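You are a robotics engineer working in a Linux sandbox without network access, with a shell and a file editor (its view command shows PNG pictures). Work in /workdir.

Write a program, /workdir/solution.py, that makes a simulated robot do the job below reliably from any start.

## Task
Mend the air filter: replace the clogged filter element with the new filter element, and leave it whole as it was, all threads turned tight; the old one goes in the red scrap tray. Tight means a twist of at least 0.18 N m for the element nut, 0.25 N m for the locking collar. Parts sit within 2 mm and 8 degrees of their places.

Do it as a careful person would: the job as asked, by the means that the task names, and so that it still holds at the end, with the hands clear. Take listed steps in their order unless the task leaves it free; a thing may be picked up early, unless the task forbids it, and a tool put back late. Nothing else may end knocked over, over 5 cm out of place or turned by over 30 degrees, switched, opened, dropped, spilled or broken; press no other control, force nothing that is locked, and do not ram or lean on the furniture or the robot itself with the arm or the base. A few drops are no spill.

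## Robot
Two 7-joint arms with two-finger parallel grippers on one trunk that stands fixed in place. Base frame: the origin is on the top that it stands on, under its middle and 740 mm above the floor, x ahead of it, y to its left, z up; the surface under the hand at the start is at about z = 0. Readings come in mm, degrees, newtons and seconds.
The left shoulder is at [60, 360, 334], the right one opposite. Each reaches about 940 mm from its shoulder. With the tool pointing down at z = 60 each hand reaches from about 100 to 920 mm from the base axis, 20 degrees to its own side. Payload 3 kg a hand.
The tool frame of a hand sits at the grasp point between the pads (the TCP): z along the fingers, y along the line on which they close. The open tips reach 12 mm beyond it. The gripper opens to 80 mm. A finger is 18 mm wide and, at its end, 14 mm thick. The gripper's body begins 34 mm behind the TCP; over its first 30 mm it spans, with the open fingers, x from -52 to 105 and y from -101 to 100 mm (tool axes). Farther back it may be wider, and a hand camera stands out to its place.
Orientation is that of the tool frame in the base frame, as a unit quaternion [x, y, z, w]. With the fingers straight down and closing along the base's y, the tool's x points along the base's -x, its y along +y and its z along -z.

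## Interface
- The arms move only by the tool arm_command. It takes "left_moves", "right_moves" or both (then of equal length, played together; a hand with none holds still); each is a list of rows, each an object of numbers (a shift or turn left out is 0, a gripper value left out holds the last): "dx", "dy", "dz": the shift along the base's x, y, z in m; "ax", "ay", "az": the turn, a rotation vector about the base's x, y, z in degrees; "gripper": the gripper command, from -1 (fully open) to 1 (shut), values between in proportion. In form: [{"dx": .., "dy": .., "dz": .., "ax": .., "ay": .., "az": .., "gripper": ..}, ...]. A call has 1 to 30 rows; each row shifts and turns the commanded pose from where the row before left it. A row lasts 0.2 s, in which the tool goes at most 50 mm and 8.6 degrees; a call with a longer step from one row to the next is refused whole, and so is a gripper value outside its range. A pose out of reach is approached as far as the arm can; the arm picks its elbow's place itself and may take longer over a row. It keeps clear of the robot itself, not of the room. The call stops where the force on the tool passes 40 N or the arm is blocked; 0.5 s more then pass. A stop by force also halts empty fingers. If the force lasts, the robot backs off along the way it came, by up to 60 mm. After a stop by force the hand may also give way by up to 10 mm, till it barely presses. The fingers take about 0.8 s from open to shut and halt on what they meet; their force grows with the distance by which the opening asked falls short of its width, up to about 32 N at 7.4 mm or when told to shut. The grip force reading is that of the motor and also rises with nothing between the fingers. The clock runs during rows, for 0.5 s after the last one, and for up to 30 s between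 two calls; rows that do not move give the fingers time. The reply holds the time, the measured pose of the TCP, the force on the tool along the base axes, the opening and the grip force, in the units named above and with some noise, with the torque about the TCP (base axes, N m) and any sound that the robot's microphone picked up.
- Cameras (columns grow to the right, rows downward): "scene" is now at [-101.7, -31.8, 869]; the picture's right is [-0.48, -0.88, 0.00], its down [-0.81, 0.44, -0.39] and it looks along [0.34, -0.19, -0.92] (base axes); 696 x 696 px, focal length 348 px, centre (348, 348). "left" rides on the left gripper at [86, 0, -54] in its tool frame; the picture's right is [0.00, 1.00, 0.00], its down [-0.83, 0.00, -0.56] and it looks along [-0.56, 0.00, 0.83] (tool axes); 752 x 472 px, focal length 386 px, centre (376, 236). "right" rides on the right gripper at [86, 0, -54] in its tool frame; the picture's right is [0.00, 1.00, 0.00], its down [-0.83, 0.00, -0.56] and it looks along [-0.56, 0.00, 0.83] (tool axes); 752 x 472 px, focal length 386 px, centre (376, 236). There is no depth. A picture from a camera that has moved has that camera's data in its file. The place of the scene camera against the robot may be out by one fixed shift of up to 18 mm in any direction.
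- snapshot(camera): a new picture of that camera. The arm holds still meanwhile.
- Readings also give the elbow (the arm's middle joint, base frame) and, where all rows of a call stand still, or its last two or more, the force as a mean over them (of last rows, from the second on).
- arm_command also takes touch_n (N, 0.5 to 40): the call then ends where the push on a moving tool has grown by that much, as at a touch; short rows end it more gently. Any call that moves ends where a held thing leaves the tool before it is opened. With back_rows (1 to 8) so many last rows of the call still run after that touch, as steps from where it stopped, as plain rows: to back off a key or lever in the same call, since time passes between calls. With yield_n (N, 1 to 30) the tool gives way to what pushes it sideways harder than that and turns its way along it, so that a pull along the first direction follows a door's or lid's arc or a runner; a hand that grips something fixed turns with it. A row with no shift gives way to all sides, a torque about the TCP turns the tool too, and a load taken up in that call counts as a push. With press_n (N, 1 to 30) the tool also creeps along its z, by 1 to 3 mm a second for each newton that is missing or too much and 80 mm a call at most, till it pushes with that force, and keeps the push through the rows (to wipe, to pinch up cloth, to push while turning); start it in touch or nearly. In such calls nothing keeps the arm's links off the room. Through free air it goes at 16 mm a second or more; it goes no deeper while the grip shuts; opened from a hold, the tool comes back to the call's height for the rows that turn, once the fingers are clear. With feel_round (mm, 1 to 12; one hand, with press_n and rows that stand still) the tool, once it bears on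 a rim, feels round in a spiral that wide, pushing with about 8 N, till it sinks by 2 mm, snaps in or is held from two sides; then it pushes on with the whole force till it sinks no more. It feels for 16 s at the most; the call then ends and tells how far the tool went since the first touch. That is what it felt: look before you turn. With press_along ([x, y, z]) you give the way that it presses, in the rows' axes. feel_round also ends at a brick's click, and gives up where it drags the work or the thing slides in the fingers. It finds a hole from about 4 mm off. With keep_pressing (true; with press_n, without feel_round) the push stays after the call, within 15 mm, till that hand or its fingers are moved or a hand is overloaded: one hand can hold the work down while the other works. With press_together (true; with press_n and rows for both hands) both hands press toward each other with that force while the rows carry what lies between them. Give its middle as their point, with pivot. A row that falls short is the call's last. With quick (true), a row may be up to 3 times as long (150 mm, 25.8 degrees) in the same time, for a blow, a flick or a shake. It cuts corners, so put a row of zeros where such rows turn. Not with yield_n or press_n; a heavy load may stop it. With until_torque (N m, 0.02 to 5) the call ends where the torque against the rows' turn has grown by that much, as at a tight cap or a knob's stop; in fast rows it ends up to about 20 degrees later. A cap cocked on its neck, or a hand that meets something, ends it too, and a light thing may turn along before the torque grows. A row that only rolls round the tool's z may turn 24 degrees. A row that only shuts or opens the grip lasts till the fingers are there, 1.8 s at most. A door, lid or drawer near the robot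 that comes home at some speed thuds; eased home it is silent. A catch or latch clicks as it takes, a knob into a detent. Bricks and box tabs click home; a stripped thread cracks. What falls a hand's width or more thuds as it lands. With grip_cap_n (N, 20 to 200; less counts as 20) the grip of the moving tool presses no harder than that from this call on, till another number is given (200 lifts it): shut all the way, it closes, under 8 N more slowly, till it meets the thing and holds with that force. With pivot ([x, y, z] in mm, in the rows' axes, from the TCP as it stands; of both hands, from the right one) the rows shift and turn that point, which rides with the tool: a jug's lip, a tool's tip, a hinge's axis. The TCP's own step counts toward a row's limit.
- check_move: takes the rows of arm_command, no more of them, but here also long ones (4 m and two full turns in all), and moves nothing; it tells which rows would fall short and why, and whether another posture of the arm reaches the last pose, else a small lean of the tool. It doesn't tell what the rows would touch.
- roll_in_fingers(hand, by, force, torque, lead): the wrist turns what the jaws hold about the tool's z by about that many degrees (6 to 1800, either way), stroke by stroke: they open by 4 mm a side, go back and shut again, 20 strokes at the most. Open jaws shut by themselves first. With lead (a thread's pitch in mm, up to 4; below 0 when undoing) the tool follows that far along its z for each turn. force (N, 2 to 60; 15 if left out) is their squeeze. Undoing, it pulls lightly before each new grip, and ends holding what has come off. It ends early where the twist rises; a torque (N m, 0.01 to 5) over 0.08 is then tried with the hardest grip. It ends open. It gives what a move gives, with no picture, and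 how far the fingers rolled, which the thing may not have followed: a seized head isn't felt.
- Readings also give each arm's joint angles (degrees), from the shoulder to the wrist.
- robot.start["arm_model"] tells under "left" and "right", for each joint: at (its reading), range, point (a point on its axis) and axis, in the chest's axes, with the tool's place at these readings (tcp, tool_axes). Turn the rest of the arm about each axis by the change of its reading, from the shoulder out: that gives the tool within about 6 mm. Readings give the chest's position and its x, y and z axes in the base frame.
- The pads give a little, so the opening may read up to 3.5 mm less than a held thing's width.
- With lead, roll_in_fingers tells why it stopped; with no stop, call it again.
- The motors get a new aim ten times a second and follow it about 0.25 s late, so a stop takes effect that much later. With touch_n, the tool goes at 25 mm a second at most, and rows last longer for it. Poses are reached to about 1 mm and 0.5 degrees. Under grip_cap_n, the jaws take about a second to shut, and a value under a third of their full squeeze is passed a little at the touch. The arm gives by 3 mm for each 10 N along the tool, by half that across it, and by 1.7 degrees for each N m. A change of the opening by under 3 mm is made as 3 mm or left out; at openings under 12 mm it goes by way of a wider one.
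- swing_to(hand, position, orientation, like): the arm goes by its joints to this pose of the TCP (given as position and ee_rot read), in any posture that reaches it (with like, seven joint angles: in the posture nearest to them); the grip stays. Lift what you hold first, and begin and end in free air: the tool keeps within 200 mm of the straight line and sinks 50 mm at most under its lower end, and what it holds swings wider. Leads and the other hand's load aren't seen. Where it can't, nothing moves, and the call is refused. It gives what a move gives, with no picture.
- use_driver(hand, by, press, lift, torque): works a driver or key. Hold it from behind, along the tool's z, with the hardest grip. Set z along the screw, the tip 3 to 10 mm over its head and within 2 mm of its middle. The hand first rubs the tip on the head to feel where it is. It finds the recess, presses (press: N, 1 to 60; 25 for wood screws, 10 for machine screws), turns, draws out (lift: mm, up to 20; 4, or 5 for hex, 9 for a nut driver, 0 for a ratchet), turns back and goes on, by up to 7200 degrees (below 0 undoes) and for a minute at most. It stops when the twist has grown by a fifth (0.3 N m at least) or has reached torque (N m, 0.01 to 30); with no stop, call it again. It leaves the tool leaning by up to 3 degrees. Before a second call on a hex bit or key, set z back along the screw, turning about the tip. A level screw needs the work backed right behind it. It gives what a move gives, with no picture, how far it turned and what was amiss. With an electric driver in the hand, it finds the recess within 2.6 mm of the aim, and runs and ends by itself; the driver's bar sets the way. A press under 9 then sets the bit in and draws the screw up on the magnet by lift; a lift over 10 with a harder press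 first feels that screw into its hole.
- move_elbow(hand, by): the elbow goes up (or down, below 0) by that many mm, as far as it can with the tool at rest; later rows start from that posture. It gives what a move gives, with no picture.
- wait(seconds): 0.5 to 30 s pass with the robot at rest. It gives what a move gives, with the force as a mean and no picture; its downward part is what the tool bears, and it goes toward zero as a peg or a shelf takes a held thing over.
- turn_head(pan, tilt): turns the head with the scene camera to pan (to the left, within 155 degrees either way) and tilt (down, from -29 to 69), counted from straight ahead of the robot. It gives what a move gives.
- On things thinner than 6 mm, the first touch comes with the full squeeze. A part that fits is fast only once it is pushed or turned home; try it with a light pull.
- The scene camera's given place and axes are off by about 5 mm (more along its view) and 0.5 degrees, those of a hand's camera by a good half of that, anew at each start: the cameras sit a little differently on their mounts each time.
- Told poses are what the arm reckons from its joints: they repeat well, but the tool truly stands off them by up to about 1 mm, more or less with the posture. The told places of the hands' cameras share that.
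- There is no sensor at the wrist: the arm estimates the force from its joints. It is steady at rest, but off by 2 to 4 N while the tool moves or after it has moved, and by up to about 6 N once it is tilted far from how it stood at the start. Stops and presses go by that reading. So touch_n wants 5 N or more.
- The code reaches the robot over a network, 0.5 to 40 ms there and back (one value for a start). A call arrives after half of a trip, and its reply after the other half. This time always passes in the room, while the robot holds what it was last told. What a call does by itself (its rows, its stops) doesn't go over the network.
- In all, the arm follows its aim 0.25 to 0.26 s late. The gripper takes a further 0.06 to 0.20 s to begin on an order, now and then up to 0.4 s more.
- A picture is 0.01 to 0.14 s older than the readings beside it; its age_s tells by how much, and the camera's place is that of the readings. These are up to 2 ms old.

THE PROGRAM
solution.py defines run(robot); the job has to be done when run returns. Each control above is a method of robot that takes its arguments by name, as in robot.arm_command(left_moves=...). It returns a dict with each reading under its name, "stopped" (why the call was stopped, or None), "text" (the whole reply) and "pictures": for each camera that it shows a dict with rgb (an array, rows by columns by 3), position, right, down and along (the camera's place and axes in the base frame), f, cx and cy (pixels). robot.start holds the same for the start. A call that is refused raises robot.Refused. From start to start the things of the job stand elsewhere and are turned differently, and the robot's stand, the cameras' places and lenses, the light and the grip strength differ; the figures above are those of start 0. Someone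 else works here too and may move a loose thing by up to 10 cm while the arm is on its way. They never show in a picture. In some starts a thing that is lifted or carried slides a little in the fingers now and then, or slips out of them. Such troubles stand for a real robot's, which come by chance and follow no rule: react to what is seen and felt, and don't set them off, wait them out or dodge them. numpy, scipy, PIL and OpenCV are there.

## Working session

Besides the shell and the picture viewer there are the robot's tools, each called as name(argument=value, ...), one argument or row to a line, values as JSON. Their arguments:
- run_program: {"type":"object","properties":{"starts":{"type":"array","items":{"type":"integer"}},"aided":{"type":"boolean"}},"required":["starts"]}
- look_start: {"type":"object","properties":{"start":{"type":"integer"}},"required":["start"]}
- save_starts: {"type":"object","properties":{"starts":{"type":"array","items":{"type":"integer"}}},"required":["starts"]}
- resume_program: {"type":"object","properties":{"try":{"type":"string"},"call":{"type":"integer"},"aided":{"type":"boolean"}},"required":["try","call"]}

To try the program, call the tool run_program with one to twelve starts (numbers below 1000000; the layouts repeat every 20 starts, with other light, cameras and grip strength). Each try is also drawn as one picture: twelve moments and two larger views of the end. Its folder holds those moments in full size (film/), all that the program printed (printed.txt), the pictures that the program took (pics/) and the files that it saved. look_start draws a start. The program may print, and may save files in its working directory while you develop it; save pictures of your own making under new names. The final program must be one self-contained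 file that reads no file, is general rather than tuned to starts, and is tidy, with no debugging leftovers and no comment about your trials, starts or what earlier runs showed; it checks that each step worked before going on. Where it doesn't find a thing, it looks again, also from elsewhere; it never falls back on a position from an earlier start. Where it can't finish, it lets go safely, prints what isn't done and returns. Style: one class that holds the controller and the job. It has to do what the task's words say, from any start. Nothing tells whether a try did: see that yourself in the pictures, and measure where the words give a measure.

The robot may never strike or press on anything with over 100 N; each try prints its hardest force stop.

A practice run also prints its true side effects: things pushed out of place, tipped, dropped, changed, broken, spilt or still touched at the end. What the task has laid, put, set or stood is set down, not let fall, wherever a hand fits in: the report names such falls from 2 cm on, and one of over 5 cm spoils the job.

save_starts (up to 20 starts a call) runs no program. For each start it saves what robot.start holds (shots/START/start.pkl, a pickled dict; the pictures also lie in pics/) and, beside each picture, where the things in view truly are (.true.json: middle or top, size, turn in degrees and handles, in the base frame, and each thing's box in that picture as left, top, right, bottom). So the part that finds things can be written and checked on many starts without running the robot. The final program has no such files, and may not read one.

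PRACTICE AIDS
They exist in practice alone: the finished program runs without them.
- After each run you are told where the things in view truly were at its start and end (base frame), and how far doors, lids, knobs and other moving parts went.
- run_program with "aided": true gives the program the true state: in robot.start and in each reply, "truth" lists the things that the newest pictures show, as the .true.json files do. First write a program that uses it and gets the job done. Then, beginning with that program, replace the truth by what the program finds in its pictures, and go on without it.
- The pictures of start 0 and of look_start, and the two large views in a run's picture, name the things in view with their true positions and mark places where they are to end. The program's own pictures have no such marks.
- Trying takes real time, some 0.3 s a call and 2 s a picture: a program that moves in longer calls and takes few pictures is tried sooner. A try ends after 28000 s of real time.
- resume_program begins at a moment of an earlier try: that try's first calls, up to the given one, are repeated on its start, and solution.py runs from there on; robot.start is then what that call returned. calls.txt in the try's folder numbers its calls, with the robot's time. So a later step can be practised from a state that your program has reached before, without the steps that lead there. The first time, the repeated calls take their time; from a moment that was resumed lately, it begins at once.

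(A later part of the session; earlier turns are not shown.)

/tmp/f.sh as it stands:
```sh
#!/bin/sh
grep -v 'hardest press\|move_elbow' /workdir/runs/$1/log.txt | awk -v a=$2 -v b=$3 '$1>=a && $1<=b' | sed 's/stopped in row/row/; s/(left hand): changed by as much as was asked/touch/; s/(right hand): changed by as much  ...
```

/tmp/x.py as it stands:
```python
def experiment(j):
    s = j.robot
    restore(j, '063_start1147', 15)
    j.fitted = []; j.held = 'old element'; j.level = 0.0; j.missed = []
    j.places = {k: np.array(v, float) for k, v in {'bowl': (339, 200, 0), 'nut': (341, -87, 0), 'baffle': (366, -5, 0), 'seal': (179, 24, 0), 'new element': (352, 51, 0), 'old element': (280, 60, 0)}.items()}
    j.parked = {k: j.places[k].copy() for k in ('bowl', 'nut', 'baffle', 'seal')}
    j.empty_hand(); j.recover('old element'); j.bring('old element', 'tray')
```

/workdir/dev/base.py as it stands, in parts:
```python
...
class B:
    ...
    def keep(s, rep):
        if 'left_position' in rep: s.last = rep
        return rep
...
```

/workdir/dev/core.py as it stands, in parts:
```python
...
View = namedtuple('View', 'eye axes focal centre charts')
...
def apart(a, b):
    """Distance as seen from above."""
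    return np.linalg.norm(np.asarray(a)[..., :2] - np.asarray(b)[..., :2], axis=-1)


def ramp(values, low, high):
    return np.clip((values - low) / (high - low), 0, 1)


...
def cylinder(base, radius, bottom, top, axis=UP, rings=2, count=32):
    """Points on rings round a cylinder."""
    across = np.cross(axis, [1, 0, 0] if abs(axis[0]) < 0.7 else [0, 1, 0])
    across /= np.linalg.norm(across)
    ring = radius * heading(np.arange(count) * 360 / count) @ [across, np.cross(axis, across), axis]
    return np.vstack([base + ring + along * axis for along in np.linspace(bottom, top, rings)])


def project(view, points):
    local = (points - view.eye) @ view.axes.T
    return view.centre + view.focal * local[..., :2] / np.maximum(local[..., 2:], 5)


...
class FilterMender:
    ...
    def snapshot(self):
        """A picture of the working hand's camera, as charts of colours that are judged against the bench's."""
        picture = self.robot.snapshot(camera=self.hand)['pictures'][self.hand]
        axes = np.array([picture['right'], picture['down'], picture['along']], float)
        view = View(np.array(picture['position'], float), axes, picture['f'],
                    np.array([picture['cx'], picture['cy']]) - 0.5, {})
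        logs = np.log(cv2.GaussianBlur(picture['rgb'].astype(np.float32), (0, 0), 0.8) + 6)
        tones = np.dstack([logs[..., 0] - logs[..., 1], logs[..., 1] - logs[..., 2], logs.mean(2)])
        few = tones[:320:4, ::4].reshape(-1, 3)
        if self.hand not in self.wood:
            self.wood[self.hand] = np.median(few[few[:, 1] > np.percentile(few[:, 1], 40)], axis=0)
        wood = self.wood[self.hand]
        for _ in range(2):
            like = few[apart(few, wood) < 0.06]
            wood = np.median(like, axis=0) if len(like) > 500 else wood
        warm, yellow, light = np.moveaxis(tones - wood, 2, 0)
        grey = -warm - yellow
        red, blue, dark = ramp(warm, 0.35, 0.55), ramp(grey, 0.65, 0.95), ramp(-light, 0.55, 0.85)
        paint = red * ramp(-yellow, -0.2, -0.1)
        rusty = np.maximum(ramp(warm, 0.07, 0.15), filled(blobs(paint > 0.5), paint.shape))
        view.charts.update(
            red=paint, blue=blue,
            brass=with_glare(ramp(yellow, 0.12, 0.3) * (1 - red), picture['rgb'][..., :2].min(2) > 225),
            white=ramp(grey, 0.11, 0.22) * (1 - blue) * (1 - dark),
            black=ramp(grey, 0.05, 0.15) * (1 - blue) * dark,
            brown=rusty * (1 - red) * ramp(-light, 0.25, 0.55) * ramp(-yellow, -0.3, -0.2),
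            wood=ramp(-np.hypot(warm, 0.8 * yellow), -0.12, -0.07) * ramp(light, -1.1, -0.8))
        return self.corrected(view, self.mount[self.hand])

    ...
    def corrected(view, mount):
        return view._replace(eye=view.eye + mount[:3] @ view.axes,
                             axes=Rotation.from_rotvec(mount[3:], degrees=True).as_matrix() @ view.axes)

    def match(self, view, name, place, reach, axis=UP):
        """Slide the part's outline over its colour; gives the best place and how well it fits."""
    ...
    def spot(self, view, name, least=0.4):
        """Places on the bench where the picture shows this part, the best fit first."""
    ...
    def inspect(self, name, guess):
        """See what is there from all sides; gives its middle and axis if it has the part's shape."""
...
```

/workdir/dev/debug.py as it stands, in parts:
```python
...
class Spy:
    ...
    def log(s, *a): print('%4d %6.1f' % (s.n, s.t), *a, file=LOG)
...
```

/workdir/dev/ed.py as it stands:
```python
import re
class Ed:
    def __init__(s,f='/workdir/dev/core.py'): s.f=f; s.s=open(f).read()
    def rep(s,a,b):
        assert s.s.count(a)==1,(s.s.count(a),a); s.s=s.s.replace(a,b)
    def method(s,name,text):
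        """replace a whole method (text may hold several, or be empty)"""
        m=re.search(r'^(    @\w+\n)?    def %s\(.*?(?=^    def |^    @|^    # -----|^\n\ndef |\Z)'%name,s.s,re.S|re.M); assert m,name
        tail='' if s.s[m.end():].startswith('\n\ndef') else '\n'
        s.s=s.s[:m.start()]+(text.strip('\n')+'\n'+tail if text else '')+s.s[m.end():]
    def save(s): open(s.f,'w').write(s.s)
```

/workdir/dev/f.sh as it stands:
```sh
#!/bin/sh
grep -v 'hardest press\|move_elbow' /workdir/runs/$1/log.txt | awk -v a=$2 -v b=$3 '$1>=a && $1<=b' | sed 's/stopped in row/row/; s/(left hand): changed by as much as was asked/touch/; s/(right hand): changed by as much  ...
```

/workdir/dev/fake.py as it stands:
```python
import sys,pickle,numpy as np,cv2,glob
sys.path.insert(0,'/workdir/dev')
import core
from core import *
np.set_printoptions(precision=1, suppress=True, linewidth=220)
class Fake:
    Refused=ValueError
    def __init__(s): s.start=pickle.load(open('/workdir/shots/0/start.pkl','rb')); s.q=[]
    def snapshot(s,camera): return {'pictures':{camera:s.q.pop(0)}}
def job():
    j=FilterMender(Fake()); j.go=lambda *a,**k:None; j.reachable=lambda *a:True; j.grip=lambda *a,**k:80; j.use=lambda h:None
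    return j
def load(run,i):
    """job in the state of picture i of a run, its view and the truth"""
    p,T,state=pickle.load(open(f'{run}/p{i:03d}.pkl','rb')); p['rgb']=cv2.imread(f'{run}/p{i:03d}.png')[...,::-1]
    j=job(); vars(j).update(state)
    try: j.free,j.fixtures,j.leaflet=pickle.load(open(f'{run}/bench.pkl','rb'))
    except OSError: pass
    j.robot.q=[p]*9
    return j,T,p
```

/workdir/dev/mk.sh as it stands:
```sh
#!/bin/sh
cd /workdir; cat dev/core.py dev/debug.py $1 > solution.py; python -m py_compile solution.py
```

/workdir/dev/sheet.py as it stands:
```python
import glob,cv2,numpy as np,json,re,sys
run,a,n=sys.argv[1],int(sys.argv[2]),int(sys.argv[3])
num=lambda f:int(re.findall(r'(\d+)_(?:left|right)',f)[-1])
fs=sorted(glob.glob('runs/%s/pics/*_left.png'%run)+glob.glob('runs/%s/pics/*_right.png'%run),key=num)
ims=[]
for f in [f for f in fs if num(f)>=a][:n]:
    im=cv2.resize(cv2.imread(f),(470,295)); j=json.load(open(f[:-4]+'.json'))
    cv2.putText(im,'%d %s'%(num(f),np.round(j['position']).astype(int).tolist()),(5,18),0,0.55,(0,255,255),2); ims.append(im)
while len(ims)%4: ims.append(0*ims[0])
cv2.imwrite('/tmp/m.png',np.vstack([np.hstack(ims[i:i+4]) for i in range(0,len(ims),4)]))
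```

View /tmp/m.png

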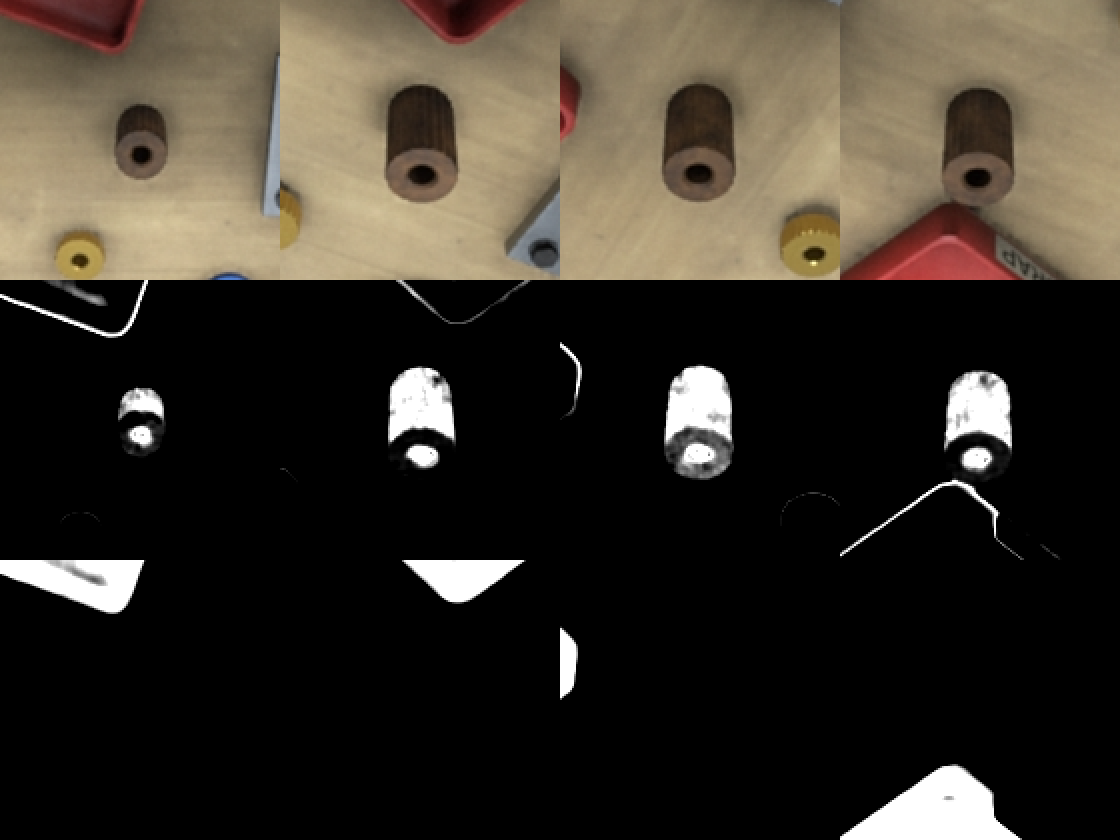

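```bash
cd /workdir; cat > /tmp/st.py <<'E'
import sys; sys.path.insert(0,'dev')
from fake import *
import os
def tones(j,p):
    logs = np.log(cv2.GaussianBlur(p['rgb'].astype(np.float32), (0, 0), 0.8) + 6)
    t = np.dstack([logs[..., 0] - logs[..., 1], logs[..., 1] - logs[..., 2], logs.mean(2)])
    few = t[:320:4, ::4].reshape(-1, 3); wood=j.wood[j.hand]
    for _ in range(2):
        like = few[apart(few, wood) < 0.06]
        wood = np.median(like, axis=0) if len(like) > 500 else wood
    return t-wood
rows=[]; keep=[]
for run in sorted(glob.glob('runs/0[3-6]*')):
    n=0
    for f in sorted(glob.glob(run+'/p*.pkl')):
        try: p,T,st=pickle.load(open(f,'rb'))
        except Exception: continue
        t=T.get('old element')
        if not t or t['tilt']>3 or t['centre'][2]>30 or st.get('held')=='old element' or st['hand'] not in st['wood']: continue
        i=int(f[-7:-4]); j,T,p=load(run,i); v=View(np.array(p['position'],float),np.array([p['right'],p['down'],p['along']],float),p['f'],np.array([p['cx'],p['cy']])-0.5,{})
        try: v=j.corrected(v,j.mount[j.hand])
        except Exception: continue
        c=np.array(t['centre']); px=project(v,cylinder(c,8,18,18,rings=1)).round().astype(int)
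        if px[:,0].min()<20 or px[:,0].max()>730 or px[:,1].min()<20 or px[:,1].max()>300: continue
        to=tones(j,p); rows.append([*np.median(to[px[:,1],px[:,0]],0),c[2],np.linalg.norm(c-v.eye)]); keep.append((run,i)); n+=1
        if n>=5: break
rows=np.array(rows); pickle.dump((rows,keep),open('/tmp/top.pkl','wb'))
np.set_printoptions(precision=2)
print(len(rows),len(set(k[0][-8:] for k in keep)))
for nm,m in (('tray',rows[:,3]>20),('bench',rows[:,3]<20)): print(nm,m.sum(),'\n',np.percentile(rows[m,:3],[0,2,10,50,90,98,100],axis=0).T)
E
time python /tmp/st.py
```

```text
307 84
tray 302 
 [[ 0.07  0.07  0.09  0.11  0.13  0.21  0.35]
 [-0.14 -0.09 -0.07 -0.04 -0.01 -0.    0.01]
 [-0.93 -0.83 -0.65 -0.47 -0.29 -0.21 -0.1 ]]
bench 5 
 [[ 0.07  0.07  0.07  0.08  0.09  0.1   0.1 ]
 [-0.09 -0.09 -0.08 -0.06 -0.04 -0.04 -0.04]
 [-0.63 -0.62 -0.59 -0.48 -0.43 -0.41 -0.41]]
real	0m17.099s
user	0m15.029s
sys	0m1.481s
```

```bash
cd /workdir; cat > /tmp/ev.py <<'E'
import sys; sys.path.insert(0,'dev')
from fake import *
import re, inspect, textwrap
src=textwrap.dedent(inspect.getsource(FilterMender.snapshot))
A="ramp(warm, 0.07, 0.15)"; B="ramp(-light, 0.25, 0.55)"
assert A in src and B in src
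variants={'now':(A,B),
 'a':("ramp(warm - 0.4 * np.minimum(yellow, 0), 0.06, 0.11)","ramp(-light, 0.1, 0.35)"),
 'b':("ramp(warm - 0.4 * np.minimum(yellow, 0), 0.05, 0.1)","ramp(-light, 0.05, 0.3)"),
 'c':("ramp(warm, 0.04, 0.09)","ramp(-light, 0.1, 0.35)"),
 'd':("ramp(warm - 0.4 * np.minimum(yellow, 0), 0.06, 0.11)","ramp(-light, 0.2, 0.4)")}
F={}
for k,(a,b) in variants.items():
    g=dict(vars(core)); exec(src.replace(A,a).replace(B,b),g); F[k]=g['snapshot']
cases=[]
for run in sorted(glob.glob('runs/0[2-6]*')):
    n={}
    for f in sorted(glob.glob(run+'/p*.pkl')):
        try: p,T,st=pickle.load(open(f,'rb'))
        except Exception: continue
        t=T.get('old element')
        if not t or t['tilt']>3 or t['centre'][2]>30 or st.get('held')=='old element' or st['hand'] not in st['wood'] or 'wall' not in st: continue
        v=View(np.array(p['position'],float),np.array([p['right'],p['down'],p['along']],float),p['f'],np.array([p['cx'],p['cy']])-0.5,{})
        px=project(v,cylinder(np.array(t['centre']),12,-18,18))
        if px[:,0].min()<5 or px[:,0].max()>745 or px[:,1].min()<5 or px[:,1].max()>320: continue
        kind='tray' if t['centre'][2]>20 else 'bench'
        n[kind]=n.get(kind,0)+1
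        if n[kind]<=(2 if kind=='tray' else 14): cases.append((run,int(f[-7:-4]),kind))
out={k:[] for k in F}
for run,i,kind in cases:
    for k in F:
        j,T,p=load(run,i); v=F[k](j); c=np.array(T['old element']['centre'])-[0,0,18]
        pl,q=j.match(v,'old element',c,6)
        sp=j.spot(v,'old element',0.15)
        out[k].append([kind=='bench',q,apart(pl,c),any(apart(s,c)<10 for s,_ in sp),sum(apart(s,c)>10 for s,_ in sp),sum(apart(s,c)>10 and qq>0.4 for s,qq in sp)])
np.set_printoptions(precision=2)
for k in F:
    o=np.array(out[k],float)
    for b in (0,1):
        m=o[:,0]==b; print(k,'bench' if b else 'tray',m.sum(),'q',np.percentile(o[m,1],[0,5,25,50]),'err',np.percentile(o[m,2],[50,95]),'spotted %.2f false %.2f false>.4 %.2f'%tuple(o[m,3:].mean(0)))
E
time python /tmp/ev.py
```

```text
now tray 170 q [0.2  0.28 0.36 0.44] err [2.54 5.83] spotted 0.99 false 0.08 false>.4 0.00
now bench 14 q [0.14 0.17 0.22 0.3 ] err [2.38 4.78] spotted 0.71 false 0.36 false>.4 0.00
a tray 170 q [0.25 0.34 0.41 0.51] err [1.98 4.47] spotted 1.00 false 0.22 false>.4 0.00
a bench 14 q [0.31 0.33 0.37 0.44] err [2.1  4.12] spotted 0.93 false 0.64 false>.4 0.00
b tray 170 q [0.26 0.35 0.42 0.52] err [1.93 4.43] spotted 0.98 false 0.30 false>.4 0.00
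b bench 14 q [0.39 0.39 0.42 0.48] err [1.79 3.38] spotted 0.93 false 0.64 false>.4 0.07
c tray 170 q [0.25 0.34 0.41 0.51] err [1.98 4.47] spotted 1.00 false 0.22 false>.4 0.00
c bench 14 q [0.37 0.4  0.43 0.51] err [1.6  3.09] spotted 0.93 false 0.57 false>.4 0.00
d tray 170 q [0.24 0.31 0.4  0.48] err [2.04 5.02] spotted 1.00 false 0.18 false>.4 0.00
d bench 14 q [0.32 0.33 0.37 0.42] err [2.1  4.17] spotted 0.93 false 0.57 false>.4 0.00
real	0m46.978s
user	0m44.790s
sys	0m2.416s
```

```bash
cd /workdir
python - <<'E'
import sys; sys.path.insert(0,'dev')
from ed import Ed
e=Ed()
e.rep("ramp(warm, 0.07, 0.15)","ramp(warm, 0.04, 0.09)")
e.rep("ramp(-light, 0.25, 0.55)","ramp(-light, 0.1, 0.35)")
e.save()
E
sh dev/mk.sh /tmp/x.py; python dev/sheet.py 062_start1189 100 8; sed -n 190,204p runs/062_start1189/calls.txt | tr '\n' ';'; sh dev/f.sh 063_start1189 24 230 170
```

```text
190 221.3 s move_elbow;191 222.0 s arm_command;192 222.8 s arm_command;193 223.5 s arm_command;194 225.2 s arm_command;195 227.3 s arm_command;196 229.4 s arm_command;197 230.6 s arm_command;198 231.8 s arm_command;199 233.2 s arm_command;200 237.9 s arm_command;201 239.5 s wait;202 240.2 s arm_command;203 241.0 s arm_command;204 241.0 s check_move; 24 17.1 calibrate left [279.6 9.4 0. ] [0.42, 0.32, -1.39, -0.21, 0.27, 0.02] true [280.0, 10.0, 58.0]
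 24 17.1 leaflet (array([ 454.3, -111.9, 0. ]), array([492.2, 321.4, 0. ])) ([562.0, 86.0, 133.0], -95.0) fixtures 946 wall 664.0
 24 17.1 >> bring bowl bench left
 24 17.1 >> turn_collar left
 28 19.0 look p008 [ 409.3 18.5 300. -176. 0. 0. ] tray [-0.5 1.8]; new element [-1.9 -0.3]
 42 24.1 collar_arc left (np.int64(50), np.int64(105))
 91 90.5 stroke collar 55.0 True undone 331 F [3.9, -3.8, 4.6] yaw -119.0 z 60.0 
 168 191.5 stroke collar 55.0 True undone 884 F [4.6, -1.7, 3.5] yaw 75.0 z 62.0 
 202 241.7 done {'collar': ([280.0, 10.0, 63.0], -63.0, 0)}
 204 241.7 plan left [279.6 9.4 153.5 -57.9 0. 0. ]
 208 246.7 >> take bowl [279.6 9.4 153.5 -57.9 0. 0. ] left
 211 252.8 held bowl [ 1.3 0.4 43.4 1. ] tcp [279.4 8.8 158.4] w 37.5
 219 264.9 look p009 [310.2 170.4 242.5 -53.2 0. 0. ] tray [ 273.9 -216.4]
 222 269.8 {'touch_n': 6} p [323.9 151.1 98.1] F [0.2, 0.8, 0.6] Tz 0.03 w 37.5 row 13 touch
 225 271.9 look p010 [323.9 151.1 137.6 -53.5 -0.3 -0. ] bowl [ 0.2 -0.1]; new element [-0.6 -3.1]
 225 271.9 done {'bowl': ([323.0, 152.0, 55.0], -86.0, 0)}
 225 271.9 >> bring nut bench left
 227 271.9 plan left [ 279.6 9.4 136.7 -222.9 0. 0. ]
```

resume_program(
  try="062_start1147",
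  call=498,
  aided=true,
)

```text
start 1147: the program ran to its end; ended at 704 s after 90 calls; force stops 0; side effects: none; picture: runs/065_start1147/film.png
truly, at the start (base frame, mm): new filter element middle [352.0, 51.0, 18.0], turned -12.0 degrees; clear filter bowl middle [280.0, 60.0, 111.0], turned -90.0 degrees; slotted guard middle [280.0, 60.0, 100.0], turned -90.0 degrees; element nut middle [280.0, 60.0, 129.0], turned -90.0 degrees; locking collar middle [280.0, 60.0, 58.0], turned -90.0 degrees; scrap top [169.0, -92.0, 4.0], turned 70.0 degrees; filter leaflet middle [554.0, -50.0, 133.0], turned -91.0 degrees; ribbed grip middle [398.0, 445.0, 54.0], turned -90.0 degrees
truly, at the end (base frame, mm): element seal middle [179.0, 24.0, 4.0], turned 103.0 degrees; baffle disc middle [372.0, -8.0, 4.0], turned -146.0 degrees; clogged filter element middle [168.0, -92.0, 22.0], turned 68.0 degrees; scrap top [169.0, -92.0, 4.0], turned 70.0 degrees; red scrap tray middle [169.0, -92.0, 11.0], turned 70.0 degrees; filter leaflet middle [554.0, -50.0, 133.0], turned -91.0 degrees
```

```bash
cd /workdir; r=$(ls runs | tail -1); sh dev/f.sh $r 0 400 170
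```

```text
 0 0.0 >> empty_hand left
 1 618.1 held old element [10.5 54.5 37.7 26. ] tcp [239.6 12.6 175.2] w 0.0
 1 618.1 wait {'seconds': 1.0} p [239.6 12.6 175.2] F [0.1, 1.9, 0.5] Tz 0.04 w 0.0 
 4 622.0 >> search old element left
 10 626.0 look p000 [230. 60. 310. 0. 0. 0.] nut [-0.2 -1.6]; baffle [-1. -1.5]; seal [-1.3 -0.5]; old element [-100.1 -29.4]
 22 636.5 inspect old element [280.7 53.3 130. ] p004 (array([275.7, 55. , 138.2]), [-0.27, -0.32, 0.91]) true [276.0, 55.0, 138.0] 26
 29 644.5 >> take old element [ 272.5 51.1 149.1 -130. 0. 15. ] left
 32 648.3 held old element [ 1.7 -0.6 11.9 25. ] tcp [273.4 51. 170.1] w 23.5
 32 648.3 pick_up True level -10.0
 35 653.6 !! SLID old element [-0.6 -0.1 12.2 2. ] tcp [240. -89.7 175.9] w 23.1
 36 653.6 look p005 [239.3 -89.6 175. 42.4 0. -10. ] nut [-0.4 -1. ]; baffle [-0.2 -1.5]; seal [-1.1 0.8]
 39 658.8 {'touch_n': 6} p [277. -56.7 30.4] F [-0.7, 0.2, 2.2] Tz 0.03 w 23.1 row 13 touch
 41 660.9 >> search old element left
 47 667.6 look p006 [226. -56. 310. 0. 0. 0.] nut [ 0. -0.9]; baffle [ 2.2 -0.6]; seal [-0.8 0.1]; old element [ 0.9 -0.3]; new element [1.5 0.1]
 59 678.2 inspect old element [280. -55.3 18. ] p010 (array([278.5, -54.6, 17.4]), [0.0, 0.0, 1.0]) true [279.0, -55.0, 18.0] 0
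 59 678.2 >> bring old element tray left
 61 678.2 plan left [ 278.5 -54.6 30. -137.2 0. 0. ]
 65 683.3 look p011 [ 315.8 -20.1 165. -137.2 0. 0. ] tray [-2.7 1.3]; nut [0.1 1. ]; baffle [0.4 1. ]; seal [-2.7 2.1]; old element [-1. 1.2]
 68 685.0 look p012 [ 278.5 -54.6 64. -137.2 0. 0. ] tray [30.9 1.1]; nut [1.2 0.7]; seal [-3.5 3. ]; old element [-0.2 1.1]
 73 688.2 >> take old element [ 278.8 -53.9 30. -137.2 0. 0. ] left
 76 692.2 held old element [-0.1 0.4 11.3 1. ] tcp [278.8 -53.6 49.3] w 23.8
 80 694.9 look p013 [ 215.5 -94.5 175. -192.8 0. 0. ] tray [-1.2 0.7]; seal [-0.6 2.9]
 84 697.1 look p014 [ 179.3 -80.3 175. -136.6 0. 0. ] tray [-1.3 0.8]; seal [0.2 2.7]
 87 702.0 {'touch_n': 6} p [167.6 -92. 33.2] F [-1.9, 0.0, -0.9] Tz -0.03 w 23.8 row 14 touch
 90 704.1 look p015 [ 167.6 -92. 67.2 -136.7 0.3 0. ] tray [-2.9 -1.2]; old element [-0.6 -0.6]
 90 704.1 done {'old element': ([168.0, -92.0, 22.0], 68.0, 0)}
 90 704.1 END cpu 2 {'swirl': ([280.0, 60.0, 66.0], -90.0, 0), 'new element': ([352.0, 51.0, 18.0], -12.0, 0), 'seal': ([179.0, 24.0, 4.0], 103.0, 0), 'bowl': ([340.0, 20
```

```bash
cd /workdir; cp dev/core.py dev/core_v7.py; sh dev/mk.sh dev/x6.py
```

```text
(no output)
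```

run_program(
  starts=[143,144,145,146,148,149,150,151,152,153,154,155],
  aided=true,
)

```text
start 143: the program ran to its end; ended at 1578 s after 1257 calls; force stops 0; side effects: lf clogged was dropped, not set down; picture: runs/066_start143/film.png
truly, at the start (base frame, mm): new filter element middle [316.0, -78.0, 18.0], turned 120.0 degrees; clear filter bowl middle [280.0, 10.0, 111.0], turned -90.0 degrees; slotted guard middle [280.0, 10.0, 100.0], turned -90.0 degrees; element nut middle [280.0, 10.0, 129.0], turned -90.0 degrees; locking collar middle [280.0, 10.0, 58.0], turned -90.0 degrees; scrap top [173.0, -102.0, 4.0], turned -84.0 degrees; filter leaflet middle [478.0, 29.0, 133.0], turned -91.0 degrees; ribbed grip middle [398.0, 395.0, 54.0], turned -90.0 degrees
truly, at the end (base frame, mm): swirl ring middle [280.0, 10.0, 66.0], turned -90.0 degrees; new filter element middle [316.0, -78.0, 18.0], turned 120.0 degrees; element seal middle [274.0, -200.0, 4.0], turned -56.0 degrees; baffle disc middle [290.0, -138.0, 4.0], turned -44.0 degrees; clear filter bowl middle [323.0, 151.0, 55.0], turned -86.0 degrees; slotted guard middle [322.0, 151.0, 44.0], turned -87.0 degrees; element nut middle [178.0, 57.0, 8.0], turned 106.0 degrees; locking collar middle [322.0, 151.0, 9.0], turned -73.0 degrees; clogged filter element middle [162.0, -124.0, 15.0], turned -81.0 degrees; scrap top [173.0, -102.0, 4.0], turned -84.0 degrees; filter leaflet middle [478.0, 29.0, 133.0], turned -91.0 degrees
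Trying again: the left hand did not get through (the held thing left the tool).
Trying again: the left hand did not get through (the held thing left the tool).
Trying again: the left hand did not get through (the held thing left the tool).
Trying again: no hand gets at the old element.
Trying again: no hand gets at the old element.
Trying again: no hand gets at the old element.
Trying again: no hand gets at the old element.
Trying again: no hand gets at the old element.
Trying again: no hand gets at the old element.
Trying again: no hand gets at the old element.
Trying again: no hand gets at the old element.
Trying again: no hand gets at the old element.
Trying again: no hand gets at the old element.
Trying again: no hand gets at the old element.
Trying again: the old element was not found.
Trying again: no hand gets at the old element.
Trying again: no hand gets at the old element.
Trying again: no hand gets at the old element.
Trying again: the old element was not found.
Trying again: no hand gets at the old element.
Stopped: no hand gets at the old element. Not done: put the old element in the tray, fit the new element, fit the seal, fit the baffle, fit and tighten the nut, fit the bowl and tighten the collar.

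start 144: the program ran to its end; ended at 1168 s after 942 calls; force stops 0; side effects: none; picture: runs/066_start144/film.png
truly, at the start (base frame, mm): new filter element middle [228.0, -130.0, 18.0], turned -81.0 degrees; clear filter bowl middle [280.0, 60.0, 111.0], turned -90.0 degrees; slotted guard middle [280.0, 60.0, 100.0], turned -90.0 degrees; element nut middle [280.0, 60.0, 129.0], turned -90.0 degrees; locking collar middle [280.0, 60.0, 58.0], turned -90.0 degrees; scrap top [326.0, -110.0, 4.0], turned -9.0 degrees; ribbed grip middle [398.0, 445.0, 54.0], turned -90.0 degrees; filter leaflet middle [559.0, -35.0, 133.0], turned -104.0 degrees; fleece disc middle [322.0, 445.0, 30.0], turned -90.0 degrees; backing pad middle [398.0, 529.0, 20.0], turned -90.0 degrees
truly, at the end (base frame, mm): swirl ring middle [280.0, 60.0, 65.0], turned -90.0 degrees; new filter element middle [281.0, 60.0, 88.0], turned -49.0 degrees; baffle disc middle [280.0, 60.0, 118.0], turned 9.0 degrees; clear filter bowl middle [279.0, 60.0, 110.0], turned -95.0 degrees; slotted guard middle [280.0, 60.0, 100.0], turned -95.0 degrees; element nut middle [280.0, 60.0, 129.0], turned 71.0 degrees; locking collar middle [280.0, 60.0, 58.0], turned -124.0 degrees; clogged filter element middle [325.0, -111.0, 22.0], turned 11.0 degrees; scrap top [326.0, -110.0, 4.0], turned -9.0 degrees; red scrap tray middle [326.0, -110.0, 11.0], turned -9.0 degrees; filter leaflet middle [559.0, -35.0, 133.0], turned -104.0 degrees
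Trying again: the left hand did not get through (the held thing left the tool).
Trying again: the left hand did not get through (the held thing left the tool).
Trying again: the left hand did not get through (the held thing left the tool).
Trying again: the left hand did not get through (the held thing left the tool).
The filter is mended.

start 145: the program ran to its end; ended at 1326 s after 1067 calls; force stops 0; side effects: none; picture: runs/066_start145/film.png
truly, at the start (base frame, mm): new filter element middle [192.0, 12.0, 18.0], turned 13.0 degrees; clear filter bowl middle [280.0, 60.0, 111.0], turned -90.0 degrees; slotted guard middle [280.0, 60.0, 100.0], turned -90.0 degrees; element nut middle [280.0, 60.0, 129.0], turned -90.0 degrees; locking collar middle [280.0, 60.0, 58.0], turned -90.0 degrees; scrap top [256.0, -153.0, 4.0], turned 81.0 degrees; ribbed grip middle [398.0, 445.0, 54.0], turned -90.0 degrees; filter leaflet middle [525.0, -33.0, 133.0], turned -93.0 degrees
truly, at the end (base frame, mm): swirl ring middle [280.0, 60.0, 65.0], turned -91.0 degrees; new filter element middle [280.0, 60.0, 88.0], turned -65.0 degrees; baffle disc middle [280.0, 60.0, 118.0], turned 163.0 degrees; clear filter bowl middle [280.0, 60.0, 110.0], turned -95.0 degrees; slotted guard middle [280.0, 60.0, 100.0], turned -95.0 degrees; element nut middle [280.0, 60.0, 129.0], turned 76.0 degrees; locking collar middle [280.0, 60.0, 58.0], turned -123.0 degrees; clogged filter element middle [255.0, -155.0, 22.0], turned -106.0 degrees; scrap top [256.0, -153.0, 4.0], turned 81.0 degrees; filter leaflet middle [527.0, -33.0, 133.0], turned -93.0 degrees; red scrap tray middle [256.0, -153.0, 11.0], turned 81.0 degrees
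Trying again: the left hand did not get through (the held thing left the tool).
Trying again: the left hand did not get through (the held thing left the tool).
Trying again: the left hand did not get through (the held thing left the tool).
The filter is mended.

start 146: the program ran to its end; ended at 1711 s after 2089 calls; force stops 0; side effects: none; picture: runs/066_start146/film.png
truly, at the start (base frame, mm): new filter element middle [279.0, -126.0, 18.0], turned -151.0 degrees; clear filter bowl middle [230.0, 10.0, 111.0], turned -90.0 degrees; slotted guard middle [230.0, 10.0, 100.0], turned -90.0 degrees; element nut middle [230.0, 10.0, 129.0], turned -90.0 degrees; locking collar middle [230.0, 10.0, 58.0], turned -90.0 degrees; scrap top [132.0, -18.0, 4.0], turned -175.0 degrees; filter leaflet middle [533.0, 13.0, 133.0], turned -82.0 degrees
truly, at the end (base frame, mm): swirl ring middle [231.0, 10.0, 65.0], turned -90.0 degrees; new filter element middle [230.0, 10.0, 88.0], turned -150.0 degrees; element seal middle [230.0, 10.0, 110.0], turned -90.0 degrees; baffle disc middle [230.0, 10.0, 118.0], turned -150.0 degrees; clear filter bowl middle [372.0, 56.0, 55.0], turned -85.0 degrees; slotted guard middle [371.0, 56.0, 44.0], turned -85.0 degrees; element nut middle [-82.0, -201.0, 8.0], turned -99.0 degrees; locking collar middle [372.0, 56.0, 9.0], turned -40.0 degrees; clogged filter element middle [133.0, -18.0, 22.0], turned -179.0 degrees; scrap top [132.0, -18.0, 4.0], turned -175.0 degrees; ribbed grip middle [348.0, 395.0, 54.0], turned -90.0 degrees; filter leaflet middle [533.0, 13.0, 133.0], turned -82.0 degrees; fleece disc middle [272.0, 395.0, 30.0], turned -90.0 degrees; backing pad middle [348.0, 479.0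, 20.0], turned -90.0 degrees; nose cone middle [284.0, 491.0, 31.0], turned -90.0 degrees; paddle lever middle [344.0, 543.0, 45.0], turned -90.0 degrees
Trying again: the left hand did not get through (the held thing left the tool).
Trying again: the nut was not found.
Trying again: the nut was not found.
Trying again: the nut was not found.
Trying again: the nut was not found.
Trying again: the nut was not found.
Trying again: the nut was not found.
Trying again: the nut was not found.
Trying again: the nut was not found.
Trying again: the nut was not found.
Trying again: the nut was not found.
Trying again: the nut was not found.
Trying again: the nut was not found.
Trying again: the nut was not found.
Trying again: the nut was not found.
Trying again: the nut was not found.
Trying again: the nut was not found.
Trying again: the nut was not found.
Trying again: the nut was not found.
Trying again: the nut was not found.
Stopped: the nut was not found. Not done: fit and tighten the nut, fit the bowl and tighten the collar.

start 148: the program ran to its end; ended at 1887 s after 2057 calls; force stops 0; side effects: none; picture: runs/066_start148/film.png
truly, at the start (base frame, mm): new filter element middle [329.0, -103.0, 18.0], turned -87.0 degrees; clear filter bowl middle [280.0, 60.0, 111.0], turned -90.0 degrees; slotted guard middle [280.0, 60.0, 100.0], turned -90.0 degrees; element nut middle [280.0, 60.0, 129.0], turned -90.0 degrees; locking collar middle [280.0, 60.0, 58.0], turned -90.0 degrees; scrap top [148.0, -83.0, 4.0], turned 74.0 degrees; filter leaflet middle [529.0, 166.0, 133.0], turned -72.0 degrees; ribbed grip middle [398.0, 445.0, 54.0], turned -90.0 degrees; fleece disc middle [322.0, 445.0, 30.0], turned -90.0 degrees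; backing pad middle [398.0, 529.0, 20.0], turned -90.0 degrees; exhaust ring middle [246.0, 441.0, 20.0], turned -90.0 degrees
truly, at the end (base frame, mm): clear filter bowl middle [420.0, 8.0, 55.0], turned -95.0 degrees; slotted guard middle [419.0, 8.0, 44.0], turned -96.0 degrees; locking collar middle [419.0, 8.0, 9.0], turned -72.0 degrees; scrap top [148.0, -83.0, 4.0], turned 74.0 degrees; red scrap tray middle [148.0, -83.0, 11.0], turned 74.0 degrees
Trying again: the left hand did not get through (stopped in row 6 (left hand): the held thing left the tool).
Trying again: the nut was not found.
Trying again: the nut was not found.
Trying again: the nut was not found.
Trying again: the nut was not found.
Trying again: the nut was not found.
Trying again: the nut was not found.
Trying again: the nut was not found.
Trying again: the nut was not found.
Trying again: the nut was not found.
Trying again: the nut was not found.
Trying again: the nut was not found.
Trying again: the nut was not found.
Trying again: the nut was not found.
Trying again: the nut was not found.
Trying again: the nut was not found.
Trying again: the nut was not found.
Trying again: the nut was not found.
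Trying again: the nut was not found.
Trying again: the nut was not found.
Stopped: the nut was not found. Not done: take off the nut, take off the baffle, take off the seal, put the old element in the tray, fit the new element, fit the seal, fit the baffle, fit and tighten the nut, fit the bowl and tighten the collar.

start 149: the program ran to its end; ended at 1123 s after 886 calls; force stops 0; side effects: lf clogged was dropped, not set down; picture: runs/066_start149/film.png
truly, at the start (base frame, mm): new filter element middle [403.0, -134.0, 18.0], turned -13.0 degrees; clear filter bowl middle [280.0, 10.0, 111.0], turned -90.0 degrees; slotted guard middle [280.0, 10.0, 100.0], turned -90.0 degrees; element nut middle [280.0, 10.0, 129.0], turned -90.0 degrees; locking collar middle [280.0, 10.0, 58.0], turned -90.0 degrees; scrap top [275.0, -220.0, 4.0], turned -90.0 degrees; filter leaflet middle [562.0, 86.0, 133.0], turned -95.0 degrees; ribbed grip middle [398.0, 395.0, 54.0], turned -90.0 degrees
truly, at the end (base frame, mm): swirl ring middle [280.0, 10.0, 65.0], turned -90.0 degrees; new filter element middle [280.0, 11.0, 88.0], turned -58.0 degrees; baffle disc middle [280.0, 10.0, 118.0], turned 57.0 degrees; clear filter bowl middle [280.0, 10.0, 110.0], turned -91.0 degrees; slotted guard middle [280.0, 10.0, 100.0], turned -91.0 degrees; element nut middle [280.0, 10.0, 129.0], turned 142.0 degrees; locking collar middle [280.0, 10.0, 58.0], turned -107.0 degrees; clogged filter element middle [278.0, -224.0, 22.0], turned -147.0 degrees; scrap top [275.0, -220.0, 4.0], turned -90.0 degrees; filter leaflet middle [562.0, 86.0, 133.0], turned -95.0 degrees; red scrap tray middle [275.0, -220.0, 11.0], turned -90.0 degrees
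Trying again: the left hand did not get through (the held thing left the tool).
Trying again: the fingers did not close on the nut.
Trying again: the left hand did not get through (the held thing left the tool).
The filter is mended.

start 150: the program ran to its end; ended at 1160 s after 946 calls; force stops 0; side effects: none; picture: runs/066_start150/film.png
truly, at the start (base frame, mm): new filter element middle [202.0, -73.0, 18.0], turned 86.0 degrees; clear filter bowl middle [280.0, -40.0, 111.0], turned -90.0 degrees; slotted guard middle [280.0, -40.0, 100.0], turned -90.0 degrees; element nut middle [280.0, -40.0, 129.0], turned -90.0 degrees; locking collar middle [280.0, -40.0, 58.0], turned -90.0 degrees; scrap top [275.0, -270.0, 4.0], turned -90.0 degrees; filter leaflet middle [520.0, -23.0, 133.0], turned -86.0 degrees
truly, at the end (base frame, mm): new filter element middle [279.0, -40.0, 88.0], turned 22.0 degrees; baffle disc middle [280.0, -40.0, 118.0], turned -94.0 degrees; clear filter bowl middle [280.0, -40.0, 110.0], turned -90.0 degrees; slotted guard middle [280.0, -40.0, 100.0], turned -100.0 degrees; element nut middle [280.0, -40.0, 129.0], turned 70.0 degrees; locking collar middle [280.0, -40.0, 58.0], turned -127.0 degrees; clogged filter element middle [279.0, -272.0, 22.0], turned -23.0 degrees; scrap top [275.0, -270.0, 4.0], turned -90.0 degrees; filter leaflet middle [520.0, -23.0, 133.0], turned -86.0 degrees; red scrap tray middle [275.0, -270.0, 11.0], turned -90.0 degrees
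Trying again: the left hand did not get through (the held thing left the tool).
Trying again: the left hand did not get through (the held thing left the tool).
Trying again: the left hand did not get through (stopped in row 2 (left hand): the held thing left the tool).
The filter is mended.

start 151: the program ran to its end; ended at 1186 s after 927 calls; force stops 0; side effects: none; picture: runs/066_start151/film.png
truly, at the start (base frame, mm): new filter element middle [190.0, 21.0, 18.0], turned -126.0 degrees; clear filter bowl middle [280.0, 60.0, 111.0], turned -90.0 degrees; slotted guard middle [280.0, 60.0, 100.0], turned -90.0 degrees; element nut middle [280.0, 60.0, 129.0], turned -90.0 degrees; locking collar middle [280.0, 60.0, 58.0], turned -90.0 degrees; scrap top [340.0, -94.0, 4.0], turned 63.0 degrees; filter leaflet middle [555.0, 2.0, 133.0], turned -85.0 degrees
truly, at the end (base frame, mm): swirl ring middle [280.0, 60.0, 65.0], turned -91.0 degrees; new filter element middle [280.0, 61.0, 88.0], turned 165.0 degrees; baffle disc middle [280.0, 60.0, 118.0], turned 91.0 degrees; clear filter bowl middle [280.0, 61.0, 110.0], turned -88.0 degrees; slotted guard middle [280.0, 60.0, 100.0], turned -85.0 degrees; element nut middle [280.0, 60.0, 129.0], turned -166.0 degrees; locking collar middle [280.0, 60.0, 58.0], turned -123.0 degrees; clogged filter element middle [340.0, -94.0, 22.0], turned -94.0 degrees; scrap top [340.0, -94.0, 4.0], turned 63.0 degrees; red scrap tray middle [340.0, -94.0, 11.0], turned 63.0 degrees; filter leaflet middle [555.0, 2.0, 133.0], turned -85.0 degrees
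Trying again: the left hand did not get through (the held thing left the tool).
Trying again: the left hand did not get through (the held thing left the tool).
The filter is mended.

start 152: the program ran to its end; ended at 1395 s after 1172 calls; force stops 0; side effects: none; picture: runs/066_start152/film.png
truly, at the start (base frame, mm): clear filter bowl middle [280.0, 60.0, 111.0], turned -90.0 degrees; slotted guard middle [280.0, 60.0, 100.0], turned -90.0 degrees; element nut middle [280.0, 60.0, 129.0], turned -90.0 degrees; locking collar middle [280.0, 60.0, 58.0], turned -90.0 degrees; scrap top [213.0, -113.0, 4.0], turned -83.0 degrees; filter leaflet middle [542.0, -63.0, 133.0], turned -84.0 degrees; ribbed grip middle [398.0, 445.0, 54.0], turned -90.0 degrees; fleece disc middle [322.0, 445.0, 30.0], turned -90.0 degrees; backing pad middle [398.0, 529.0, 20.0], turned -90.0 degrees; nose cone middle [334.0, 541.0, 31.0], turned -90.0 degrees; exhaust ring middle [246.0, 441.0, 20.0], turned -90.0 degrees; paddle lever middle [394.0, 593.0, 45.0], turned -90.0 degrees
truly, at the end (base frame, mm): swirl ring middle [280.0, 59.0, 65.0], turned -91.0 degrees; new filter element middle [280.0, 59.0, 88.0], turned -111.0 degrees; baffle disc middle [280.0, 60.0, 118.0], turned 44.0 degrees; clear filter bowl middle [280.0, 59.0, 110.0], turned -90.0 degrees; slotted guard middle [280.0, 60.0, 100.0], turned -90.0 degrees; element nut middle [280.0, 60.0, 129.0], turned 51.0 degrees; locking collar middle [280.0, 60.0, 58.0], turned -88.0 degrees; clogged filter element middle [213.0, -115.0, 22.0], turned -93.0 degrees; scrap top [213.0, -113.0, 4.0], turned -83.0 degrees; red scrap tray middle [213.0, -113.0, 11.0], turned -83.0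 degrees; filter leaflet middle [542.0, -63.0, 133.0], turned -84.0 degrees
Trying again: the left hand did not get through (the held thing left the tool).
Trying again: the left hand did not get through (the held thing left the tool).
The filter is mended.

start 153: the program ran to its end; ended at 1254 s after 1055 calls; force stops 0; side effects: lf clogged was dropped, not set down; picture: runs/066_start153/film.png
truly, at the start (base frame, mm): new filter element middle [145.0, 53.0, 18.0], turned -136.0 degrees; clear filter bowl middle [280.0, 60.0, 111.0], turned -90.0 degrees; slotted guard middle [280.0, 60.0, 100.0], turned -90.0 degrees; element nut middle [280.0, 60.0, 129.0], turned -90.0 degrees; locking collar middle [280.0, 60.0, 58.0], turned -90.0 degrees; scrap top [341.0, -56.0, 4.0], turned 9.0 degrees; filter leaflet middle [591.0, 92.0, 133.0], turned -81.0 degrees; ribbed grip middle [398.0, 445.0, 54.0], turned -90.0 degrees; red scrap tray middle [341.0, -56.0, 11.0], turned 9.0 degrees
truly, at the end (base frame, mm): new filter element middle [280.0, 60.0, 88.0], turned -131.0 degrees; element seal middle [280.0, 60.0, 110.0], turned -91.0 degrees; clear filter bowl middle [280.0, 60.0, 110.0], turned -90.0 degrees; slotted guard middle [280.0, 60.0, 100.0], turned -87.0 degrees; element nut middle [280.0, 60.0, 129.0], turned 50.0 degrees; locking collar middle [280.0, 60.0, 58.0], turned -62.0 degrees; clogged filter element middle [340.0, -57.0, 22.0], turned 154.0 degrees; scrap top [341.0, -56.0, 4.0], turned 9.0 degrees; red scrap tray middle [341.0, -56.0, 11.0], turned 9.0 degrees; filter leaflet middle [591.0, 92.0, 133.0], turned -81.0 degrees
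Trying again: the left hand did not get through (the held thing left the tool).
Trying again: the left hand did not get through (stopped in row 4 (left hand): the held thing left the tool).
Trying again: the fingers did not get down to the old element.
Trying again: the left hand did not get through (the held thing left the tool).
The filter is mended.

start 154: the program ran to its end; ended at 1421 s after 1122 calls; force stops 0; side effects: none; picture: runs/066_start154/film.png
truly, at the start (base frame, mm): new filter element middle [289.0, -60.0, 18.0], turned 163.0 degrees; clear filter bowl middle [280.0, 60.0, 111.0], turned -90.0 degrees; slotted guard middle [280.0, 60.0, 100.0], turned -90.0 degrees; element nut middle [280.0, 60.0, 129.0], turned -90.0 degrees; locking collar middle [280.0, 60.0, 58.0], turned -90.0 degrees; scrap top [275.0, -170.0, 4.0], turned -90.0 degrees; filter leaflet middle [536.0, -1.0, 133.0], turned -90.0 degrees; ribbed grip middle [398.0, 445.0, 54.0], turned -90.0 degrees
truly, at the end (base frame, mm): swirl ring middle [280.0, 59.0, 65.0], turned -90.0 degrees; new filter element middle [280.0, 59.0, 88.0], turned -9.0 degrees; baffle disc middle [279.0, 60.0, 118.0], turned -32.0 degrees; clear filter bowl middle [279.0, 60.0, 110.0], turned -89.0 degrees; slotted guard middle [280.0, 60.0, 100.0], turned -92.0 degrees; element nut middle [280.0, 60.0, 129.0], turned -115.0 degrees; locking collar middle [280.0, 60.0, 58.0], turned -74.0 degrees; clogged filter element middle [274.0, -171.0, 22.0], turned -146.0 degrees; scrap top [275.0, -170.0, 4.0], turned -90.0 degrees; filter leaflet middle [536.0, -1.0, 133.0], turned -90.0 degrees; red scrap tray middle [275.0, -170.0, 11.0], turned -90.0 degrees
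Trying again: the left hand did not get through (the held thing left the tool).
Trying again: the left hand did not get through (the held thing left the tool).
Trying again: the left hand did not get through (the held thing left the tool).
Trying again: the left hand did not get through (the held thing left the tool).
The filter is mended.

start 155: the program ran to its end; ended at 1087 s after 898 calls; force stops 0; side effects: none; picture: runs/066_start155/film.png
truly, at the start (base frame, mm): new filter element middle [188.0, 105.0, 18.0], turned -176.0 degrees; clear filter bowl middle [280.0, 60.0, 111.0], turned -90.0 degrees; slotted guard middle [280.0, 60.0, 100.0], turned -90.0 degrees; element nut middle [280.0, 60.0, 129.0], turned -90.0 degrees; locking collar middle [280.0, 60.0, 58.0], turned -90.0 degrees; scrap top [330.0, -102.0, 4.0], turned 94.0 degrees; filter leaflet middle [537.0, -75.0, 133.0], turned -96.0 degrees; ribbed grip middle [398.0, 445.0, 54.0], turned -90.0 degrees
truly, at the end (base frame, mm): new filter element middle [281.0, 60.0, 88.0], turned 146.0 degrees; element seal middle [281.0, 60.0, 110.0], turned -78.0 degrees; clear filter bowl middle [281.0, 60.0, 110.0], turned -88.0 degrees; slotted guard middle [280.0, 60.0, 100.0], turned -87.0 degrees; element nut middle [280.0, 60.0, 129.0], turned 80.0 degrees; locking collar middle [280.0, 60.0, 58.0], turned -78.0 degrees; clogged filter element middle [331.0, -103.0, 22.0], turned -110.0 degrees; scrap top [330.0, -102.0, 4.0], turned 94.0 degrees; red scrap tray middle [330.0, -102.0, 11.0], turned 94.0 degrees; filter leaflet middle [537.0, -75.0, 133.0], turned -96.0 degrees
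Trying again: the left hand did not get through (the held thing left the tool).
The filter is mended.
```

```bash
cd /workdir; for r in runs/066_*; do echo $r leant $(grep -c leant $r/log.txt) $(grep 'MOVED leaflet' $r/log.txt | cut -c1-120); done; grep -n 'SLID\|FAIL\|inspect\|DROP' runs/066_start148/log.txt | head -14 | cut -c1-190; tail -1 runs/066_start148/log.txt | cut -c1-600; grep 'DROP\|inspect\|pick_up' runs/066_start143/log.txt | sed -n 1,14p | cut -c1-190; grep 'DROP\|inspect' runs/066_start146/log.txt | head -5 | cut -c1-190; grep leant runs/066_*/log.txt | cut -c1-260
```

```text
runs/066_start143 leant 0
runs/066_start144 leant 0
runs/066_start145 leant 0
runs/066_start146 leant 0
runs/066_start148 leant 0
runs/066_start149 leant 0
runs/066_start150 leant 0
runs/066_start151 leant 0
runs/066_start152 leant 0
runs/066_start153 leant 0
runs/066_start154 leant 0
runs/066_start155 leant 0
32: 413  504.2    !! SLID nut [179.3 289.2 143.8  93. ] tcp [293.8  97.3 160. ] w 0.0
34: 413  504.2    !! FAIL in set_down : the left hand did not get through (stopped in row 6 (left hand): the held thing left the tool)
36: 414  505.7    !! SLID nut [242.  317.6 150.6 180. ] tcp [293.8  97.4 160. ] w 0.0
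63: 495  573.1    !! FAIL in search : the nut was not found
91: 577  642.8    !! FAIL in search : the nut was not found
119: 659  713.8    !! FAIL in search : the nut was not found
147: 741  785.5    !! FAIL in search : the nut was not found
175: 823  857.2    !! FAIL in search : the nut was not found
203: 905  926.9    !! FAIL in search : the nut was not found
231: 987  993.1    !! FAIL in search : the nut was not found
259:1069 1063.6    !! FAIL in search : the nut was not found
287:1151 1135.0    !! FAIL in search : the nut was not found
315:1233 1204.2    !! FAIL in search : the nut was not found
343:1315 1269.2    !! FAIL in search : the nut was not found
2057 1886.5 END cpu 47 {'new element': ([329.0, -103.0, 18.0], -87.0, 0), 'bowl': ([420.0, 8.0, 55.0], -95.0, 0), 'guard': ([419.0, 8.0, 44.0], -96.0, 0), 'nut': ([144.0, 467.0, 8.0], 91.0, 180), 'collar': ([419.0, 8.0, 9.0], -72.0, 0), 'leaflet': ([529.0, 166.0, 133.0], -72.0, 0), 'tray': ([148.0, -83.0, 11.0], 74.0, 0), 'baffle': ([280.0, 60.0, 118.0], -90.0, 0), 'swirl': ([280.0, 60.0, 65.0], -90.0, 0), 'old element': ([280.0, 60.0, 88.0], -90.0, 0), 'seal': ([280.0, 60.0, 110.0], -90.0, 0)}
 343  456.1    !! DROP nut at [179.7  55.3  97.5] w 0.0
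 369  481.9    inspect nut [180.2  57.5  10. ] p017 (array([178. ,  58. ,   8.8]), [0.0, 0.0, 1.0]) true [176.0, 58.0, 8.0] 0
 377  495.1    pick_up True level 0.0
 406  527.6    inspect nut [180.2  58.   10. ] p023 (array([180. ,  56.8,   9.2]), [0.0, 0.0, 1.0]) true [178.0, 57.0, 8.0] 0
 422  541.8    !! DROP baffle at [ 292.4 -136.    34.1] w 0.0
 444  568.8    inspect baffle [ 293.7 -136.7    3.8] p029 (array([ 292.8, -136.8,    3.5]), [0.0, 0.0, 1.0]) true [290.0, -138.0, 4.0] 0
 452  579.2    pick_up True level 15.0
 479  610.3    inspect baffle [ 290.3 -136.4    3.8] p035 (array([ 291.4, -137.2,    3.1]), [0.0, 0.0, 1.0]) true [290.0, -138.0, 4.0] 0
 513  646.7    !! DROP old element at [186.8 -89.4 174.6] w 0.0
 535  670.5    inspect old element [ 172.8 -124.1   18. ] p042 (array([ 162.9, -125.4,   16.9]), [-0.98, -0.17, 0.0]) true [162.0, -124.0, 15.0] 90
 538  682.9    pick_up False level 0.0
 563  709.4    inspect old element [ 156.9 -124.6   18. ] p047 (array([ 162.4, -125.5,   16.6]), [0.98, 0.17, 0.0]) true [162.0, -124.0, 15.0] 90
 566  721.9    pick_up False level 0.0
 591  748.4    inspect old element [ 156.9 -124.9   18. ] p052 (array([ 161.9, -125.4,   17.1]), [0.98, 0.17, 0.0]) true [162.0, -124.0, 15.0] 90
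 481  582.0    !! DROP nut at [214.2 -25.1 159.5] w 0.0
```

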